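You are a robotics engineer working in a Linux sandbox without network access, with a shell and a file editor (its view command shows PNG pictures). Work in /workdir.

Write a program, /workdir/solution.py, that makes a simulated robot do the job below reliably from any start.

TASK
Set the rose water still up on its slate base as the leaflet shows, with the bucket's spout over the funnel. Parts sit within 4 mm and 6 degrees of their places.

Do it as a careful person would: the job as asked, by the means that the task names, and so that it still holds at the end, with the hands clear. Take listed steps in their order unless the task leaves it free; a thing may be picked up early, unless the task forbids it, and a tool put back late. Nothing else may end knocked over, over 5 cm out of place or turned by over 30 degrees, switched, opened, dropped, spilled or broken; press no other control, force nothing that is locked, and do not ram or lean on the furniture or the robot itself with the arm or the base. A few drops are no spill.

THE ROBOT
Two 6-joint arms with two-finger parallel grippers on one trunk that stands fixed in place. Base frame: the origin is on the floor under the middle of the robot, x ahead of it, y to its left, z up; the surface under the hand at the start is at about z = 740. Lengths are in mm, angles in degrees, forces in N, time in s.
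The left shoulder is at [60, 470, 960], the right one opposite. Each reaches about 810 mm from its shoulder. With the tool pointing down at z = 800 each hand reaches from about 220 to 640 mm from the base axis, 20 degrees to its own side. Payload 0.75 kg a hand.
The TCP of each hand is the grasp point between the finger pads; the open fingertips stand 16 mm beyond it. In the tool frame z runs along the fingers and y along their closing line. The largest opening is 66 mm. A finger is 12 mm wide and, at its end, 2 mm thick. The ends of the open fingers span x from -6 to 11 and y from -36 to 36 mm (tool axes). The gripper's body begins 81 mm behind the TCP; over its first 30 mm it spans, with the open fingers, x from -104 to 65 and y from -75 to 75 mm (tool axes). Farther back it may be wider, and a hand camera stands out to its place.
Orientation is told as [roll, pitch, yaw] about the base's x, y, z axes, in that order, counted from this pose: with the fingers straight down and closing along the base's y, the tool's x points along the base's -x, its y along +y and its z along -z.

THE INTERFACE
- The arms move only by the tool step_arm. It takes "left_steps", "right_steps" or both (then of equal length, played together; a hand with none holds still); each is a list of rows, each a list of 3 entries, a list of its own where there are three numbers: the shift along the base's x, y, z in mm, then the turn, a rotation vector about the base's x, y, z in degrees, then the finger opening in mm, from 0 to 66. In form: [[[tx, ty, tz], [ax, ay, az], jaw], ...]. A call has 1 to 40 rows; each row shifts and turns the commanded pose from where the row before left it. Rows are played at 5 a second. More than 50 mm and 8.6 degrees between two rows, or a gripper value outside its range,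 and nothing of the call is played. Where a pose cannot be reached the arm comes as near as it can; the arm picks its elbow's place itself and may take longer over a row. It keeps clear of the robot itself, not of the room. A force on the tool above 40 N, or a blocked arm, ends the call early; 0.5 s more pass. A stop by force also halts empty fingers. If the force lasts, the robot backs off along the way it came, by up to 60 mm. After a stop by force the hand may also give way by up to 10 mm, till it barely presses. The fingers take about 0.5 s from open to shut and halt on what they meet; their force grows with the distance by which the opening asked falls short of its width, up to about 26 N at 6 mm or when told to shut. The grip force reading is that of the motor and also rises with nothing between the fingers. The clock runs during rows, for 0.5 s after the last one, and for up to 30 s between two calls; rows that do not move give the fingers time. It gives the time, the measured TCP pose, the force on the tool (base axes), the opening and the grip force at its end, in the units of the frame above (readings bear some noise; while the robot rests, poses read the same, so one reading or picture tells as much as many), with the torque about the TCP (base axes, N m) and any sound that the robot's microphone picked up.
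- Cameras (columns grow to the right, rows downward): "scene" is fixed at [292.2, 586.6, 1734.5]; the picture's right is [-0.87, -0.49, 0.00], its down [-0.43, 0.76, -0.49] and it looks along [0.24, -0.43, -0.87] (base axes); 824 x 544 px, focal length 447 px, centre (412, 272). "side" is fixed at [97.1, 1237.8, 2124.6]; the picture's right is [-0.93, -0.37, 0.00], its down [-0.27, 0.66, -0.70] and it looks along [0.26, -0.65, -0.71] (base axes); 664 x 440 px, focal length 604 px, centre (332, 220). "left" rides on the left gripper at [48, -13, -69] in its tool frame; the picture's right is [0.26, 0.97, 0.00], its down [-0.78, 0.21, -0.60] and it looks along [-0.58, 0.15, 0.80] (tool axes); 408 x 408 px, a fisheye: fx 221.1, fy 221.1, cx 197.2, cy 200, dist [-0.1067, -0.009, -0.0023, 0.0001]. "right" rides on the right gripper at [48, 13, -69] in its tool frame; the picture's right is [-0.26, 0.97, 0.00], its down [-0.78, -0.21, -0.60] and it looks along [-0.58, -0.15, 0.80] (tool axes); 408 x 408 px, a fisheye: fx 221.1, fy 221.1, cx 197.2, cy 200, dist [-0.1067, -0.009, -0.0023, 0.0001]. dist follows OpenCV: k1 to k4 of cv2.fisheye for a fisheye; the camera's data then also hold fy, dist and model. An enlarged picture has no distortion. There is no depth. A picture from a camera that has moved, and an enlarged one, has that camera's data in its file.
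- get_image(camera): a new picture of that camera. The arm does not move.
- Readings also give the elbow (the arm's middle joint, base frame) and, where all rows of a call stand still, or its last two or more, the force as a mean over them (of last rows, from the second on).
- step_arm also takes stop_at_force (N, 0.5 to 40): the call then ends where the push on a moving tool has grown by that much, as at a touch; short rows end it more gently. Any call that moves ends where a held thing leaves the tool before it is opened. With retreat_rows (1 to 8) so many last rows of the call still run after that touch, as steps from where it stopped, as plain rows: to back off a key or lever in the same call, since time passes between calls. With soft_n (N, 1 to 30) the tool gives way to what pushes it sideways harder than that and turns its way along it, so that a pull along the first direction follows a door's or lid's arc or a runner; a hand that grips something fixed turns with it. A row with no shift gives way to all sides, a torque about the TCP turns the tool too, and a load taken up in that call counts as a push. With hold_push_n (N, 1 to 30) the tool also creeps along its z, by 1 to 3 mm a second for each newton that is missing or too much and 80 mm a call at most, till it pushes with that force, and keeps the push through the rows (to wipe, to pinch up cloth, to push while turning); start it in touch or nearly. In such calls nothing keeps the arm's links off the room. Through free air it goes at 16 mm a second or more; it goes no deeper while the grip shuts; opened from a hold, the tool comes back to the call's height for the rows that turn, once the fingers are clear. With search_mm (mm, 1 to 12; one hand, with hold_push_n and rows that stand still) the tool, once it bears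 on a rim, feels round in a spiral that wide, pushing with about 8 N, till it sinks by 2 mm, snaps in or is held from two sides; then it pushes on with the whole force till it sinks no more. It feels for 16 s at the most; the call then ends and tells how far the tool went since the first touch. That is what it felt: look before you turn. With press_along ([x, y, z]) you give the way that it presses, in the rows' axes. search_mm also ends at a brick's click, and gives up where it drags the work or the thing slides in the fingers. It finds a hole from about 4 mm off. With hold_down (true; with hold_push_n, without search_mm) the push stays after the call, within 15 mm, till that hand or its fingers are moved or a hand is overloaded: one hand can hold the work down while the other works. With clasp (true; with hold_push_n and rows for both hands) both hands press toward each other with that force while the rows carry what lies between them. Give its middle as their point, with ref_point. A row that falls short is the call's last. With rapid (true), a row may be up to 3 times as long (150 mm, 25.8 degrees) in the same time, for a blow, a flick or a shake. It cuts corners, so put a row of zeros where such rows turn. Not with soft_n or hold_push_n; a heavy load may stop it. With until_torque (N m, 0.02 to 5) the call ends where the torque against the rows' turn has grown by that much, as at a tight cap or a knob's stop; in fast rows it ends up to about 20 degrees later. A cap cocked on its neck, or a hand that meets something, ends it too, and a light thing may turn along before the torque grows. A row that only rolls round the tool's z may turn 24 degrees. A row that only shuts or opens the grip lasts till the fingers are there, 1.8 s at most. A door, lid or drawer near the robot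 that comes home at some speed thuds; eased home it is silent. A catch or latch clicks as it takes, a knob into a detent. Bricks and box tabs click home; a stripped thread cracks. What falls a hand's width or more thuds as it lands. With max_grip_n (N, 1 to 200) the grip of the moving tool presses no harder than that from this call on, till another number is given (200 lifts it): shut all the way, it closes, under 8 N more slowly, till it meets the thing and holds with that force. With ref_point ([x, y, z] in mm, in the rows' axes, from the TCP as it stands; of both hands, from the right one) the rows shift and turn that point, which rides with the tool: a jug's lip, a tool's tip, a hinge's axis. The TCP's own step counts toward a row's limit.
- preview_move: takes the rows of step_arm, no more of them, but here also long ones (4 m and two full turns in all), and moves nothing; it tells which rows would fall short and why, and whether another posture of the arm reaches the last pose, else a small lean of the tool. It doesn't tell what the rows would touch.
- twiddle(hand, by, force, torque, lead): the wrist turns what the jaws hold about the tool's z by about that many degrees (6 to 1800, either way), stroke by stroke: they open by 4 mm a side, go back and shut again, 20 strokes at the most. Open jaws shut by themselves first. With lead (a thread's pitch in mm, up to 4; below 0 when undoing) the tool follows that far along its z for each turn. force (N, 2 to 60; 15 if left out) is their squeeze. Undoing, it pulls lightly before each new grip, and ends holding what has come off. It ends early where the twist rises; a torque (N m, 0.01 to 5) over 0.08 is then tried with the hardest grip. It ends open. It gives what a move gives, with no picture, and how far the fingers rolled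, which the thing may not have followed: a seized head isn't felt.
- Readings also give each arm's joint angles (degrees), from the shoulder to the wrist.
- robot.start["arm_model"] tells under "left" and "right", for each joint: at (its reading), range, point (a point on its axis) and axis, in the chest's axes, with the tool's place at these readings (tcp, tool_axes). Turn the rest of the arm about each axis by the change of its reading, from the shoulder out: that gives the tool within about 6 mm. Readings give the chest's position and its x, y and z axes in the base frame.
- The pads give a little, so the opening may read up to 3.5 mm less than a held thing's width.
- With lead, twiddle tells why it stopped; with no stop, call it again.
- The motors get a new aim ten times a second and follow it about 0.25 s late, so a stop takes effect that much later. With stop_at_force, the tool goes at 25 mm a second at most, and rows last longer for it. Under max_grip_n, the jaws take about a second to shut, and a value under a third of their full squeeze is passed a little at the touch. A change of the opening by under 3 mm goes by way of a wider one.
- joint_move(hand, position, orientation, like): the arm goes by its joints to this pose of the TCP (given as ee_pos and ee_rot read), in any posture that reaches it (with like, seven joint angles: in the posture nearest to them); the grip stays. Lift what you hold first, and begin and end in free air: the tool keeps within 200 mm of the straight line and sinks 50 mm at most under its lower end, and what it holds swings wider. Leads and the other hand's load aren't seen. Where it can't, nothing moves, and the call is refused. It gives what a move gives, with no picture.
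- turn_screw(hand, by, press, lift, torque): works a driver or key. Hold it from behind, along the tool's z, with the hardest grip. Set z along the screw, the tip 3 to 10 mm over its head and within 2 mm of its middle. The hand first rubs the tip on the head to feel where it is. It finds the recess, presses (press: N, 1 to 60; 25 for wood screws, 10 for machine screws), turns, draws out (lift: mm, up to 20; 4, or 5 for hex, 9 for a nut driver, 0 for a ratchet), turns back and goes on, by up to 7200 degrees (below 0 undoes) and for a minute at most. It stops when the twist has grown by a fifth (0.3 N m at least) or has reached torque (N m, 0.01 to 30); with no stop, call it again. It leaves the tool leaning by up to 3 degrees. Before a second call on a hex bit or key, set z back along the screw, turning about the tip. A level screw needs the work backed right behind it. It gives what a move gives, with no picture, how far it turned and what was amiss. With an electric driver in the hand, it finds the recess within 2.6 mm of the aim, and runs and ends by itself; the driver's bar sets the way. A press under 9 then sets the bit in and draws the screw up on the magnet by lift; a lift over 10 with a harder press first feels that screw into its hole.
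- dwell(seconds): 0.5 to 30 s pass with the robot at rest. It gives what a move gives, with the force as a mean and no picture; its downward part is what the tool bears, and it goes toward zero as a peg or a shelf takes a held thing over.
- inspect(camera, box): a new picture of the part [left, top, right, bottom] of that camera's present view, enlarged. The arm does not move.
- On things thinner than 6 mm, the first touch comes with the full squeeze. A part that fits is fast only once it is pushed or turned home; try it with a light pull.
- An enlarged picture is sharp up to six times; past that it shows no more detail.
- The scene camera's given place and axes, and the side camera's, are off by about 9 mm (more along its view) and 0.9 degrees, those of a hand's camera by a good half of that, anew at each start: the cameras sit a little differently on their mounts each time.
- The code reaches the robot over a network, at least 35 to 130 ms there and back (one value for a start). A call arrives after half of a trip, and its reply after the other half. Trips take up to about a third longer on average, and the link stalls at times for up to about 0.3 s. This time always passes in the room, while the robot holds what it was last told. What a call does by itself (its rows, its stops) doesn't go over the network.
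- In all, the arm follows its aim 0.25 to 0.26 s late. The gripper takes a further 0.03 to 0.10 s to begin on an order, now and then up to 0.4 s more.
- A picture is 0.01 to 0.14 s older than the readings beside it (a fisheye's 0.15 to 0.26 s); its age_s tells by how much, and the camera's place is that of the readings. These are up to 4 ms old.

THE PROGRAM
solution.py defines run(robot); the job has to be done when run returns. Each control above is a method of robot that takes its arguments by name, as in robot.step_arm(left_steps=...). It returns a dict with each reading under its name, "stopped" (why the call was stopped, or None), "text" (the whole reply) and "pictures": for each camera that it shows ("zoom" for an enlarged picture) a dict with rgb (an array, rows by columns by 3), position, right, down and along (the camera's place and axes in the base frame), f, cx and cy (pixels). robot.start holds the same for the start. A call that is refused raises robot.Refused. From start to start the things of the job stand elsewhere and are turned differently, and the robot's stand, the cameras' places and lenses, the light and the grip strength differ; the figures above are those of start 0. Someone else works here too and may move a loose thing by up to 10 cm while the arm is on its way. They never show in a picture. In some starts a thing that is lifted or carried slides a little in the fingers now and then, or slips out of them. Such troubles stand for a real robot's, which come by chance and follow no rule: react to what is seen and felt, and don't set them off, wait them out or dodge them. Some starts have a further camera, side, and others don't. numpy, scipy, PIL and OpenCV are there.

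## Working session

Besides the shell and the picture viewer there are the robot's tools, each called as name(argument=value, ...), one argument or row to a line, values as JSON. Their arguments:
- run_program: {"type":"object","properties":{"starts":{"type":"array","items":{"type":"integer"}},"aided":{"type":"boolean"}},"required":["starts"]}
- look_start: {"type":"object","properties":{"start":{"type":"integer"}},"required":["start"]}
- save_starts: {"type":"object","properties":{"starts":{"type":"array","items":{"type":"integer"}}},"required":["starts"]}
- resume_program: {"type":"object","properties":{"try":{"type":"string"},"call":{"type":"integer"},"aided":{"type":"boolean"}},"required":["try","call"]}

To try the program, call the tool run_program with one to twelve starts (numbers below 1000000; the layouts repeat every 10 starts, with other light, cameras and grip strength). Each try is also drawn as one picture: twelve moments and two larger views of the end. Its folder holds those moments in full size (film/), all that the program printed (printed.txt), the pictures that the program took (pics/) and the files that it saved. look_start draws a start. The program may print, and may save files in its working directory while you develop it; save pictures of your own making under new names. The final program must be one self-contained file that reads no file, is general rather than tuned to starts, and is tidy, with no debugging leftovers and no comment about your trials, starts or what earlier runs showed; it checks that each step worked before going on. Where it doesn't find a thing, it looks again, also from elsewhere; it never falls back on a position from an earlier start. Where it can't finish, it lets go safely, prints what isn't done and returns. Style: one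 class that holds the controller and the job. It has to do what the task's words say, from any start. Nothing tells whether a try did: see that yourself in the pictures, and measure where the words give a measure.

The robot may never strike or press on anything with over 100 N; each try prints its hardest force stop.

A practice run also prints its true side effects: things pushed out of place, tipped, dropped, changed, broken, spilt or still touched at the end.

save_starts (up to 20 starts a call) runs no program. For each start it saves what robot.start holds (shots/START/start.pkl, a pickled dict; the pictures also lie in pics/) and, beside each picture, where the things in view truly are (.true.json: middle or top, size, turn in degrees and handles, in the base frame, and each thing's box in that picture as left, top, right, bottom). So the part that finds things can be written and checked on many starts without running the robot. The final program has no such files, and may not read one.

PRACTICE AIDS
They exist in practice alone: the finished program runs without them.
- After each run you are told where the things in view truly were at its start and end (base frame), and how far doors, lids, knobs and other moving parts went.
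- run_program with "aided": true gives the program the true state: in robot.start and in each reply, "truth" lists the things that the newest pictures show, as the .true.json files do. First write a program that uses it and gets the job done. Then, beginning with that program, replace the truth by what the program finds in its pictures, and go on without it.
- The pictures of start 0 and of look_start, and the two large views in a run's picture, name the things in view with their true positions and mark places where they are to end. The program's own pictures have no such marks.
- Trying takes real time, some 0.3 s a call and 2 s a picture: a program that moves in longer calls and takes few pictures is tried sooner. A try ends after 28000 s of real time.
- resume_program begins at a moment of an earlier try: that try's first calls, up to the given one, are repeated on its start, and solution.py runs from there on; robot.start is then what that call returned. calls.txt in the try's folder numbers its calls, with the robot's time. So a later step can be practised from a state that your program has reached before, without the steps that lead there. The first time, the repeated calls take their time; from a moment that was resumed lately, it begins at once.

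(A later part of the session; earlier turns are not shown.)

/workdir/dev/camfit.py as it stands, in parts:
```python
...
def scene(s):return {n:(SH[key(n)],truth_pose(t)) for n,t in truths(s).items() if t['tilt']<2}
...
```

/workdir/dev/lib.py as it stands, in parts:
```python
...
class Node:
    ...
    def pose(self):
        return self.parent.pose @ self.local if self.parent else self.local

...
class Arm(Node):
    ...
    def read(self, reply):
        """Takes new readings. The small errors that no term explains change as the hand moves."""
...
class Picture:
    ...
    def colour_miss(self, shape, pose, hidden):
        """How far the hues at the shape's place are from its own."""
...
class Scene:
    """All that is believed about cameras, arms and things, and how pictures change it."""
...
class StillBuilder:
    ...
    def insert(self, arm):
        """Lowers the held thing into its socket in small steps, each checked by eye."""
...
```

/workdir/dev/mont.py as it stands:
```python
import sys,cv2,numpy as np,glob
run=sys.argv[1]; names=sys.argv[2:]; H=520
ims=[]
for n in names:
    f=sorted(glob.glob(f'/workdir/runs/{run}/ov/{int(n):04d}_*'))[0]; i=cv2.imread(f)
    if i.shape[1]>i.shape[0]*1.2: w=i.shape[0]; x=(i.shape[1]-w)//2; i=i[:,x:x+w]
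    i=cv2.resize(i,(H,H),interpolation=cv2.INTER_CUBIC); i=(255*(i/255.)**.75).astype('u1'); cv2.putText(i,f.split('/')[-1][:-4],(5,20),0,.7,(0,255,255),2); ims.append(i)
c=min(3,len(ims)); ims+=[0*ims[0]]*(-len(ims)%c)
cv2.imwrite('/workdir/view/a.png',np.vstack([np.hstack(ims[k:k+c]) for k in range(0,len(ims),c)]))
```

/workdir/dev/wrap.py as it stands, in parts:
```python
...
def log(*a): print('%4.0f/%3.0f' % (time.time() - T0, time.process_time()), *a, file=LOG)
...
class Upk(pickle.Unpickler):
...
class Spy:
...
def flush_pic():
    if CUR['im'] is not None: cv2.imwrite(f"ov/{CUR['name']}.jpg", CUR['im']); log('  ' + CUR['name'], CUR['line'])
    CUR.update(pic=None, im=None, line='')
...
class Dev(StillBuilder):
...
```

View /workdir/view/a.png

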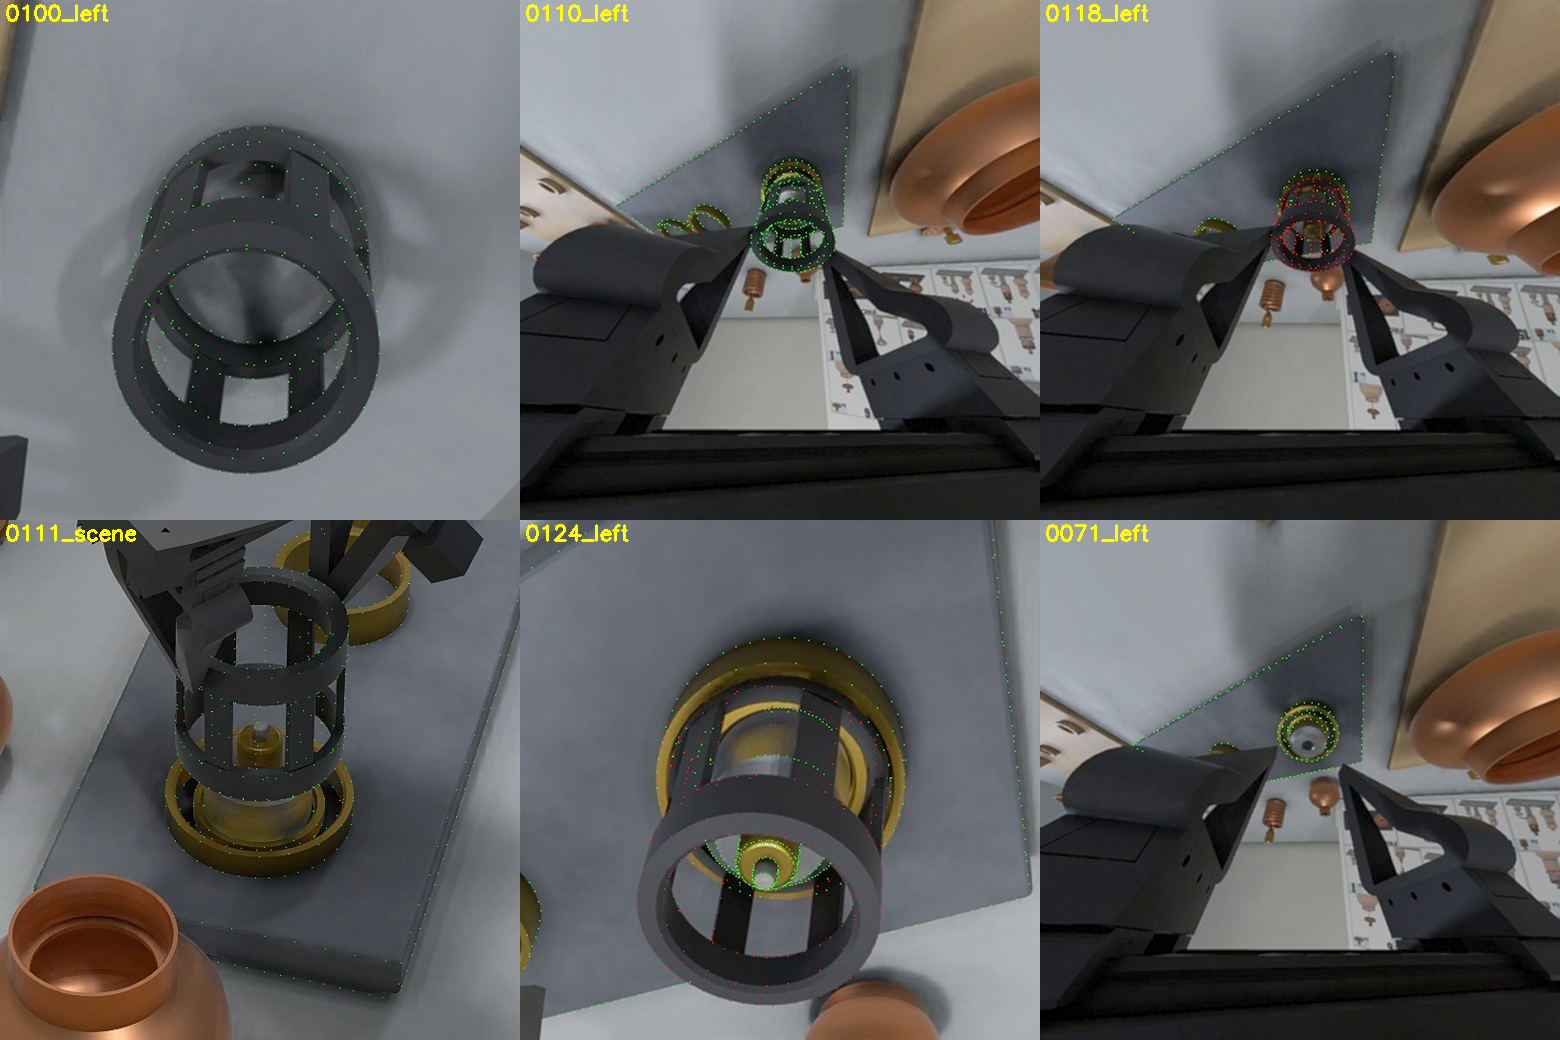

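```bash
cd /workdir; cat > dev/lg.sh <<'EOF'
#!/bin/bash
# lg.sh run from to  (patterns)
sed -n "/$2/,/${3:-ZZZZ}/p" /workdir/runs/$1/log.txt | sed 's/  */ /g; s/\[ /[/g; s/ \]/]/g; s/ rows / r/; s/<run_path>.Trouble: //; s/^ *\([0-9]*\)\/ *[0-9]*/\1/' | cut -c1-${W:-200}
EOF
chmod +x dev/lg.sh; dev/lg.sh 011_start30 'stand was not found' | grep -v '#' | head -50; echo; dev/lg.sh 011_start39 'CHECKPOINT burner' | grep -v '#' | grep -v '_\(left\|right\|scene\|side\)' ; dev/lg.sh 011_start39 'PICK pot'; grep basket runs/011_start39/log.txt | cut -c1-150
```

```text
592 >> TROUBLE the stand was not found
610 0167_left | slate + q0.59 s0.55 x1 d0.0 | boiler + q0.75 s0.58 x1 d0.0 | leaflet + q0.35 s0.75 x2 d0.1
615 0169_scene | slate + q0.69 s0.86 x1 d0.0 | boiler + q0.74 s0.42 x11 d0.1 | leaflet + q0.73 s0.41 x1 d0.1 | burner ? q0.29 s0.55 | pot + q0.74 s1.00 x0 d0.0 | sieve + q0.66 s1.00 x1 d0.0 | dome + q
615 0170_scene | stand + q0.61 s0.86 x5 d14.2
615 >> found stand [511.9 66.9 785.5] tilt 0 q0.58 -> True 0.61
615 planned stand None
615 >> PICK stand left width 58 tilt 15 cost 0.0 at [511.9 66.9 785.5] q [-41.3 51. 57.3 1. 58.7 -5.]
627 0172_left | stand + q0.59 s0.89 x1 d0.4 | slate + q0.62 s0.23 x7 d0.2 | burner + q0.82 s0.42 x2 d0.2 | wick ho + q0.61 s0.76 x2 d0.1
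643 0174_left | stand + q0.58 s0.86 x1 d0.0 | slate + q0.64 s0.22 x1 d0.1 | burner + q0.75 s0.37 x1 d0.1 | wick ho + q0.67 s0.76 x1 d0.0
643 0179_left | stand + q0.56 s0.98 x0 d0.4
643 >> in hand: shift [0.3 -0. -1.5] turn [-0.6 -1.1 -0.7] width 56.4
651 0181_left | stand + q0.57 s0.98 x0 d0.0 | slate + q0.67 s0.48 x1 d0.0
653 0182_scene | stand + q0.52 s0.81 x3 d0.0 | slate + q0.67 s0.48 x3 d0.1
653 0183_side | stand + q0.56 s0.82 x2 d0.1 | slate + q0.68 s0.51 x4 d0.2
653 >> wanted 35.0 aside 1.3 height 35.0 lean 0.8 seen [True, True]
660 0185_left | stand + q0.58 s0.96 x0 d0.0 | slate + q0.70 s0.38 x2 d0.0
660 >> wanted 15.0 aside 0.3 height 13.5 lean 0.4 seen [True, True]
666 0187_left | stand + q0.52 s0.92 x0 d0.0 | slate + q0.71 s0.36 x0 d0.0
666 >> wanted 4.0 aside 0.8 height 4.5 lean 0.1 seen [True, True]
672 0189_left | stand + q0.50 s0.83 x1 d0.0 | slate + q0.66 s0.36 x1 d0.0
672 >> wanted -1.0 aside 1.0 height 0.5 lean 0.1 seen [True, True]
684 0192_left | stand + q0.52 s0.87 x0 d0.4 | slate + q0.62 s0.36 x3 d0.0
687 0193_scene | stand + q0.51 s0.82 x4 d0.4 | slate + q0.70 s0.44 x3 d0.1
687 0194_side | stand + q0.57 s0.85 x1 d0.1 | slate + q0.71 s0.46 x2 d0.1
687 >> check aside 1.0 height 0.2 lean 0.1 seen [True, True, True]
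687 >> CHECKPOINT pot call 194
688 planned pot None
688 >> PICK pot left width 52 tilt 15 cost 0.0 at [529.9 205.3 788.] q [-28.7 36.8 81.9 0.1 48.3 -1.5]
699 0196_left | pot + q0.74 s1.00 x0 d0.0 | boiler + q0.89 s0.13 x0 d0.0
714 0198_left | pot + q0.70 s1.00 x0 d0.0 | slate ? q0.74 s0.04 | boiler + q0.90 s0.09 x0 d0.0
714 0203_left | pot + q0.66 s0.96 x1 d1.4
714 >> in hand: shift [2.2 -0. 0.7] turn [0. 0.4 -0.2] width 52.3
726 0205_left | pot + q0.65 s0.96 x0 d0.1 | stand ? q0.40 s0.06
729 0206_scene | pot + q0.72 s0.84 x1 d0.4 | stand + q0.51 s0.76 x2 d0.2
729 0207_side | pot + q0.63 s0.85 x1 d0.1 | stand + q0.54 s0.81 x1 d0.0
729 >> wanted 36.7 aside 1.7 height 36.4 lean 0.4 seen [True, None]
738 0209_left | pot + q0.69 s0.95 x0 d0.0 | stand ? q0.00 s0.00
741 0210_scene | pot + q0.75 s0.83 x0 d0.1 | stand + q0.45 s0.60 x1 d0.0
741 0211_side | pot + q0.60 s0.84 x1 d0.0 | stand + q0.52 s0.64 x1 d0.0
741 >> wanted 16.7 aside 1.4 height 16.6 lean 0.2 seen [True, None]
748 0213_left | pot + q0.71 s0.95 x0 d0.0 | stand ? q0.00 s0.00
748 >> wanted 5.7 aside 2.1 height 3.5 lean 0.4 seen [True, None]
754 0215_left | pot + q0.69 s0.96 x0 d0.0 | stand ? q0.00 s0.00
754 >> wanted -1.0 aside 1.6 height 0.5 lean 0.2 seen [True, None]
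766 0218_left | pot + q0.71 s1.00 x0 d0.4 | stand ? q0.00 s0.00
768 0219_scene | pot + q0.76 s0.93 x0 d0.2 | stand ? q0.33 s0.44
768 0220_side | pot + q0.67 s0.90 x1 d0.1 | stand + q0.42 s0.46 x11 d0.2
768 >> check aside 1.6 height 0.4 lean 0.1 seen [True, True, True]
768 >> CHECKPOINT sieve call 220

191 >> CHECKPOINT burner call 57
191 planned burner None
191 >> PICK burner left width 38 tilt 0 cost 2.4 at [300.3 0.4 752.2] q [-62.1 49.5 67.8 -1.9 64.3 1.3]
216 >> in hand: shift [2.5 -0.1 0.3] turn [0.3 0.2 -0.1] width 36.7
227 >> wanted 30.0 aside 1.4 height 30.9 lean 0.3 seen [True, True]
233 >> wanted 10.0 aside 1.5 height 10.6 lean 0.1 seen [True, True]
238 >> wanted -1.0 aside 0.8 height 0.2 lean 0.2 seen [True, True]
250 >> check aside 0.8 height -0.1 lean 0.2 seen [None, None, True]
250 >> CHECKPOINT wick call 77
250 planned wick holder None
250 >> PICK wick holder left width 16 tilt 0 cost 2.4 at [290.1 483.6 753.5] q [4.1 9.9 145.6 -3.1 25.2 -4.3]
276 >> in hand: shift [-1.4 0.1 -0.3] turn [-0.1 1.3 -0.3] width 14.4
293 >> wanted 36.2 aside 3.6 height 34.8 lean 0.1 seen [True, True]
298 >> wanted 16.2 aside 1.4 height 14.8 lean 0.5 seen [True, True]
302 >> wanted 5.2 aside 0.6 height 3.8 lean 0.4 seen [True, True]
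307 >> wanted -1.0 aside 0.7 height -0.7 lean 0.4 seen [True, True]
317 >> check aside 0.7 height -0.4 lean 1.1 seen [True, None, True]
317 >> CHECKPOINT stand call 99
318 planned stand None
318 >> PICK stand left width 58 tilt 0 cost 0.0 at [356.5 419. 777.2] q [-9.2 12.2 129.4 -2.3 39.9 -5.3]
343 >> in hand: shift [-0.3 -0.1 -1.1] turn [0.4 -0. 0.7] width 57.3
360 >> wanted 35.0 aside 2.7 height 30.8 lean 0.5 seen [True, True]
367 >> wanted 15.0 aside 2.2 height 13.5 lean 0.5 seen [True, True]
372 >> wanted 15.0 aside 1.8 height 12.0 lean 0.3 seen [True, True]
377 >> wanted 15.0 aside 0.8 height 12.9 lean 0.1 seen [True, True]
382 >> wanted 4.0 aside 0.1 height 5.6 lean 0.1 seen [True, True]
388 >> wanted -1.0 aside 0.2 height 0.5 lean 0.2 seen [True, True]
398 >> check aside 0.4 height 0.2 lean 0.2 seen [True, None, True]
398 >> CHECKPOINT pot call 125
399 planned pot None
399 >> PICK pot right width 52 tilt 45 cost 0.0 at [628.5 -23.6 779.] q [35.4 62.5 44.6 14.1 30.3 -13.9]
416 >> TROUBLE the pot is not where it was
427 >> found pot [695.5 -6. 779.1] tilt 0 q0.67 -> True 0.76
502 planned pot None
502 >> TROUBLE no grip was found for the pot
576 planned pot None
576 >> TROUBLE no grip was found for the pot
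651 planned pot None
651 >> TROUBLE no grip was found for the pot
738 planned pot None
738 >> TROUBLE no grip was found for the pot
399 >> PICK pot right width 52 tilt 45 cost 0.0 at [628.5 -23.6 779.] q [35.4 62.5 44.6 14.1 30.3 -13.9]
405 #126 l r25 pos [114.3 217. 1043.7] F [1.3 -2.4 1.4] w 66.0 
412 #127 r r28 pos [582.2 -80. 879.3] F [-4.5 -2.4 0.4] w 65.9 
416 0128_right | pot - q0.05 s1.00 | bottle + q0.73 s0.28 x2 d0.2
416 0129_right | pot - q0.11 s1.00
416 >> TROUBLE the pot is not where it was
422 #130 r r27 pos [622.1 -225.3 992.2] F [-2.1 0. -1.1] w 65.9 
427 0131_right | slate + q0.62 s0.47 x7 d0.3 | boiler + q0.62 s0.79 x1 d0.1 | cooler + q0.59 s0.41 x13 d0.9 | leaflet + q0.40 s1.00 x1 d0.2
427 0132_right | pot + q0.76 s1.00 x0 d0.8
427 >> found pot [695.5 -6. 779.1] tilt 0 q0.67 -> True 0.76
502 planned pot None
502 >> TROUBLE no grip was found for the pot
576 planned pot None
576 >> TROUBLE no grip was found for the pot
651 planned pot None
651 >> TROUBLE no grip was found for the pot
738 planned pot None
738 >> TROUBLE no grip was found for the pot
769 #133 r r37 pos [114.4 -218.2 1039.8] F [1. 1.2 0.8] w 65.9 
  90/ 28   0027_scene  | basket + q0.54 s0.99 x18 d6.9
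  90/ 28 >> found basket [529.  276.3 758.6] tilt 179 q0.82 -> True 0.54
 101/ 30   0030_side  | boiler  + q0.80 s0.92 x0 d0.1 | leaflet + q0.52 s0.40 x0 d0.7 | stand + q0.62 s1.00 x1 d0.2 | sieve + q0.67 s1.00 x1 d0.2 | ba
 109/ 33   0033_side  | boiler  + q0.77 s0.88 x0 d0.0 | leaflet + q0.46 s0.82 x1 d0.3 | sieve + q0.70 s1.00 x1 d0.1 | basket + q0.84 s1.00 x1 d0.4
 191/ 38 basket [  2.1   2.4 -26.7] tilt 179/0
```

```bash
cd /workdir; cat > dev/replay.py <<'EOF'
"""usage: from replay import *; b, robot = load('011_start39'[, 'pot'])  -> builder + robot that replays recorded replies"""
import sys, os, pickle, glob, types, cv2, numpy as np
class Diverged(BaseException): pass
class Robot:
    class Refused(Exception): pass
    def __init__(s, run, first=0, last=1e9):
        d = f'/workdir/runs/{run}'; s.rec, s.last = {}, last; f = open(d + '/rec.pkl', 'rb'); zs = []
        s.start = pickle.load(open(d + '/start.pkl', 'rb')) if os.path.exists(d + '/start.pkl') else None
        while True:
            try: r = pickle.load(f)
            except EOFError: break
            s.rec[r[0]] = r
            if r[1] == 'inspect': zs.append(r[0])
        files = sorted(glob.glob(d + '/pics/*_zoom.png'), key=lambda p: int(p.split('/')[-1].split('_')[0]))
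        s.files = dict(zip(zs, files[-len(zs):])); s.n = first
    def data(s, n):
        p = dict(s.rec[n][3]['pictures']['zoom']); p['rgb'] = cv2.imread(s.files[n])[:, :, ::-1].copy(); return p
    def __getattr__(s, name):
        def call(**k):
            s.n += 1
            if s.n > s.last or s.n not in s.rec or s.rec[s.n][1] != name or k.get('camera') != s.rec[s.n][2].get('camera'): raise Diverged(s.n, name)
            rep = dict(s.rec[s.n][3])
            if name == 'inspect': rep['pictures'] = {'zoom': s.data(s.n)}
            return rep
        return call
def load(run, ck=None, last=1e9):
    d = f'/tmp/rp_start{run.split("start")[-1]}'; os.makedirs(d + '/ov', exist_ok=True); os.chdir(d)
    m = types.ModuleType('<run_path>'); sys.modules['<run_path>'] = m
    exec(compile(open('/workdir/dev/lib.py').read() + open('/workdir/dev/wrap.py').read(), '/workdir/solution.py', 'exec'), m.__dict__)
    r = Robot(run, 0, last); spy = m.Spy(r)
    if ck:
        u = m.Upk(open(f'/workdir/runs/{run}/ck_{ck}.pkl', 'rb')); u.robot = spy; spy.n, dd = u.load(); r.n = spy.n; b = m.Dev.__new__(m.Dev); b.__dict__ = dd
    else: b = m.Dev(spy)
    return m, b, r
EOF
cat > /tmp/t1.py <<'EOF'
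import sys; sys.path.insert(0,'/workdir/dev')
from replay import *
m,b,r=load('011_start39',last=28)
for j in r.start['arm_model']['left']['joints']: print(j)
oc=m.Scene.candidates
def cand(s,pics,t,level):
    for c in oc(s,pics,t,level):
        if t.name=='basket': p=c[2].camera.pose@c[4].pose; print(level,'%.2f'%c[0],p[:3,3],'tilt',np.degrees(np.arccos(p[2,2])).round(),np.degrees(np.arccos(c[3][2,2])).round(),'q %.2f'%c[4].quality, c[4].share)
        yield c
m.Scene.candidates=cand
try: b.run()
except Diverged as e: print(e)
m.flush_pic()
EOF
export OMP_NUM_THREADS=1 OPENBLAS_NUM_THREADS=1; python /tmp/t1.py; grep -n found /tmp/rp_start39/log.txt | tail -4;  python dev/mont.py 011_start39 27 33
```

```text
Traceback (most recent call last):
  File "/tmp/t1.py", line 4, in <module>
    for j in r.start['arm_model']['left']['joints']: print(j)
             ~~~~~~~~~~~~~~~~~~~~~~~~~~~~^^^^^^^^^^
KeyError: 'joints'
```

View /workdir/view/a.png

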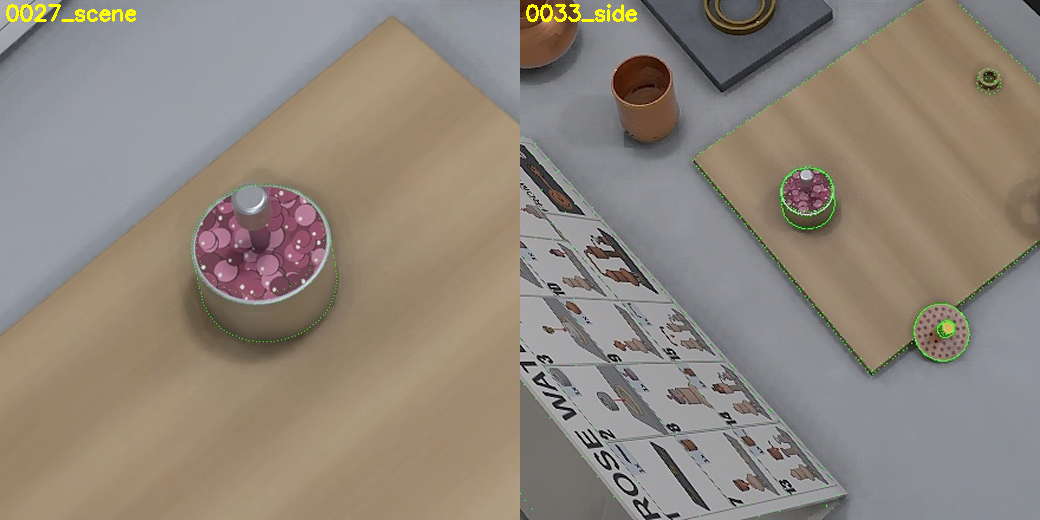

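```bash
cd /workdir; sed -i "s/^for j in r.start.*/print(r.start['arm_model']['left'])/" /tmp/t1.py; export OMP_NUM_THREADS=1 OPENBLAS_NUM_THREADS=1; python /tmp/t1.py; grep -n found /tmp/rp_start39/log.txt | tail -4
```

```text
{'at': [50.09, 7.05, 0.0, 80.48, 0.02, 93.65, 49.87], 'range': [[-175.0, 175.0], [-104.0, 70.0], [0.0, 0.0], [2.0, 178.0], [-175.0, 175.0], [-105.0, 126.0], [-175.0, 175.0]], 'point': [[60.0, 470.0, -48.1], [60.0, 470.0, 0.0], [60.0, 470.0, 0.0], [121.5, 396.4, 290.4], [249.7, 243.2, 299.1], [313.8, 166.5, 303.4], [312.4, 168.1, 198.7]], 'axis': [[0.0, 0.0, -1.0], [0.7671, 0.6415, 0.0], [0.0, 0.0, 0.0], [0.7671, 0.6415, 0.0], [-0.6409, 0.7664, -0.0432], [0.7671, 0.6415, -0.0004], [0.0135, -0.0155, 0.9998]], 'slides': [False, False, False, False, False, False, False], 'tcp': [311.2, 169.6, 103.7], 'tool_axes': [[-0.9999, 0.003, 0.0127], [0.0032, 0.9999, 0.0155], [-0.0127, 0.0155, -0.9998]]}
0 0.70 [ 654.3 -152.6  738.8] tilt 4.0 0.0 q 0.37 1.0
0 0.62 [ 636.8 -135.1  742.9] tilt 17.0 0.0 q 0.34 1.0
1 2.73 [540.  268.6 759.3] tilt 171.0 120.0 q 0.80 0.7051282051282052
(29, 'inspect')
35:  19/ 20 >> found sieve [516.6 437.  759.3] tilt 17 q0.69 -> True 0.69
37:  20/ 21 >> found coil [ 319.5 -115.5  796.4] tilt 0 q0.54 -> False 0.41
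39:  20/ 21 >> found burner [292.6   3.1 752.2] tilt 0 q0.64 -> True 0.55
41:  23/ 24 >> found basket [529.  276.3 758.6] tilt 179 q0.82 -> True 0.54
```

```bash
cd /workdir; cat > /tmp/t1.py <<'EOF'
import sys; sys.path.insert(0,'/workdir/dev')
from replay import *
m,b,r=load('011_start39',last=28)
op=m.Scene.peaks
def peaks(s,pic,kind,level):
    for c in op(s,pic,kind,level):
        if kind.name=='basket' and c[0]>.1: print(level,pic.tag,'%.2f'%c[0],c[1][:3,3])
        yield c
m.Scene.peaks=peaks
of=m.fit_near
def fn(pic,shape,guess,cov,hid,tries=2):
    f=of(pic,shape,guess,cov,hid,tries)
    if shape is b.scene.things['basket'].shape: print('  fit',pic.tag,(pic.camera.pose@guess)[:3,3],'q %.2f'%f.quality,f.share, pic.colour_miss(shape,f.pose,hid) if f.quality else 0)
    return f
m.fit_near=fn
try: b.run()
except Diverged as e: print(e)
m.flush_pic()
EOF
export OMP_NUM_THREADS=1 OPENBLAS_NUM_THREADS=1; python /tmp/t1.py | head -70
```

```text
0 0007_scene 0.31 [ 463.  -626.   744.5]
0 0007_scene 0.29 [ 412.  -509.   744.5]
0 0007_scene 0.24 [ 283.  -494.   744.5]
0 0007_scene 0.24 [ 532.  -326.   744.5]
0 0008_scene 0.34 [ 331.  -142.   744.5]
0 0008_scene 0.31 [ 316.  -118.   744.5]
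0 0008_scene 0.30 [334.   98.  744.5]
0 0008_scene 0.25 [280.   20.  744.5]
0 0009_scene 0.45 [532.  273.  744.5]
0 0009_scene 0.33 [364.  411.  744.5]
0 0009_scene 0.29 [505.  435.  744.5]
0 0009_scene 0.25 [343.  420.  744.5]
0 0010_scene 0.24 [ 531.  -326.   744.5]
0 0010_scene 0.20 [ 570.  -374.   744.5]
0 0010_scene 0.14 [ 552.  -368.   744.5]
0 0010_scene 0.13 [ 567.  -359.   744.5]
0 0011_scene 0.39 [ 651.  -151.   744.5]
0 0011_scene 0.32 [ 639.  -139.   744.5]
0 0011_scene 0.27 [582.  116.  744.5]
0 0011_scene 0.26 [ 627.  -127.   744.5]
0 0012_scene 0.46 [531.  273.  744.5]
0 0012_scene 0.18 [546.  264.  744.5]
0 0012_scene 0.14 [528.  288.  744.5]
0 0012_scene 0.12 [624.  624.  744.5]
  fit 0011_scene [ 651.  -151.   744.5] q 0.37 1.0 0.05753114599731191
  fit 0008_scene [ 331.  -142.   744.5] q 0.25 1.0 0.13869311451313818
  fit 0009_scene [364.  411.  744.5] q 0.33 1.0 0.02483803962069522
  fit 0011_scene [ 639.  -139.   744.5] q 0.34 1.0 0.03215554405791928
0 0007_scene 0.19 [ 271.  -620.   744.5]
0 0007_scene 0.18 [ 277.  -434.   744.5]
0 0007_scene 0.17 [ 268.  -647.   744.5]
0 0007_scene 0.12 [ 289.  -581.   744.5]
0 0008_scene 0.33 [ 334.  -142.   744.5]
0 0008_scene 0.31 [ 319.  -118.   744.5]
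0 0008_scene 0.25 [283.   20.  744.5]
0 0008_scene 0.21 [286.    5.  744.5]
0 0009_scene 0.46 [532.  273.  744.5]
0 0009_scene 0.29 [508.  435.  744.5]
0 0009_scene 0.19 [517.  285.  744.5]
0 0009_scene 0.14 [496.  423.  744.5]
0 0010_scene 0.12 [ 528.  -314.   744.5]
0 0010_scene 0.12 [ 618.  -650.   744.5]
0 0011_scene 0.12 [579.  131.  744.5]
0 0011_scene 0.10 [621.    5.  744.5]
0 0012_scene 0.44 [534.  273.  744.5]
0 0012_scene 0.18 [525.  285.  744.5]
0 0012_scene 0.18 [549.  264.  744.5]
0 0012_scene 0.12 [630.  627.  744.5]
  fit 0008_scene [ 334.  -142.   744.5] q 0.28 1.0 0.13665393781039858
  fit 0008_scene [ 319.  -118.   744.5] q 0.31 0.9550173010380623 0.13772006536226272
1 0007_scene 0.29 [ 266.4 -415.9  778.1]
1 0007_scene 0.26 [ 268.  -597.9  778.1]
1 0007_scene 0.22 [ 272.1 -614.1  778.1]
1 0007_scene 0.22 [ 265.  -414.9  778.1]
1 0008_scene 0.42 [ 326.4 -132.9  778.1]
1 0008_scene 0.35 [308.4 -99.9 778.1]
1 0008_scene 0.27 [ 323.9 -117.9  778.1]
1 0008_scene 0.25 [260.9 110.1 778.1]
1 0009_scene 0.34 [513.  286.4 778.1]
1 0009_scene 0.26 [507.1 281.4 778.1]
1 0009_scene 0.24 [517.  298.1 778.1]
1 0009_scene 0.22 [536.  271.6 778.1]
1 0010_scene 0.19 [ 633.9 -631.4  778.1]
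1 0010_scene 0.18 [ 605.  -630.6  778.1]
1 0010_scene 0.18 [ 506.  -234.6  778.1]
1 0010_scene 0.17 [ 633.9 -646.4  778.1]
1 0011_scene 0.20 [568.4 149.1 778.1]
1 0011_scene 0.19 [562.2 135.6 778.1]
1 0011_scene 0.19 [565.9 140.1 778.1]
1 0011_scene 0.17 [648.9 146.6 778.1]
```

```bash
cd /workdir; grep -n coil runs/011_start39/log.txt | cut -c1-120 | head; grep -n coil runs/011_start30/log.txt | cut -c1-100 | head -3;  python dev/mont.py 011_start39 $(grep -B1 'found coil' runs/011_start39/log.txt | grep -o ' 00[0-9][0-9]_' | tr -d ' _')
```

```text
28:  67/ 20   0021_scene  | coil + q0.42 s0.94 x4 d4.7
29:  67/ 20 >> found coil [ 319.9 -115.5  796.2] tilt 0 q0.51 -> False 0.42
36:  79/ 23   0025_scene  | coil + q0.41 s0.94 x5 d4.6
37:  79/ 23 >> found coil [ 319.5 -115.5  796.4] tilt 0 q0.54 -> False 0.41
48: 109/ 33   0034_side  | coil + q0.49 s1.00 x1 d4.4
49: 109/ 33 >> found coil [ 328.9 -117.   794.5] tilt 0 q0.74 -> True 0.49
54: 128/ 34   0037_right  | slate + q0.77 s0.91 x5 d3.2 | cooler  + q0.68 s0.90 x2 d0.7 | pillar + q0.87 s0.19 x2 d0.3 |
58: 148/ 35   0041_right  | slate + q0.75 s0.88 x4 d2.2 | boiler  + q0.83 s0.83 x0 d0.1 | cooler  + q0.62 s0.43 x1 d0.1 
88: 191/ 38 coil [0.5 0.4 0.6] tilt 0/0
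90: 191/ 38   0057_left  | slate + q0.60 s0.97 x1 d0.2 | boiler  + q0.83 s0.50 x4 d0.2 | cooler  + q0.62 s0.93 x0 d0.0 |
20:  60/ 18   0017_scene  | coil + q0.50 s1.00 x10 d5.0
21:  60/ 18 >> found coil [677.6 -75.1 787.1] tilt 1 q0.66 -> True 0.50
76: 143/ 26 coil [ 2.7 -2.5  1.1] tilt 1/0
```

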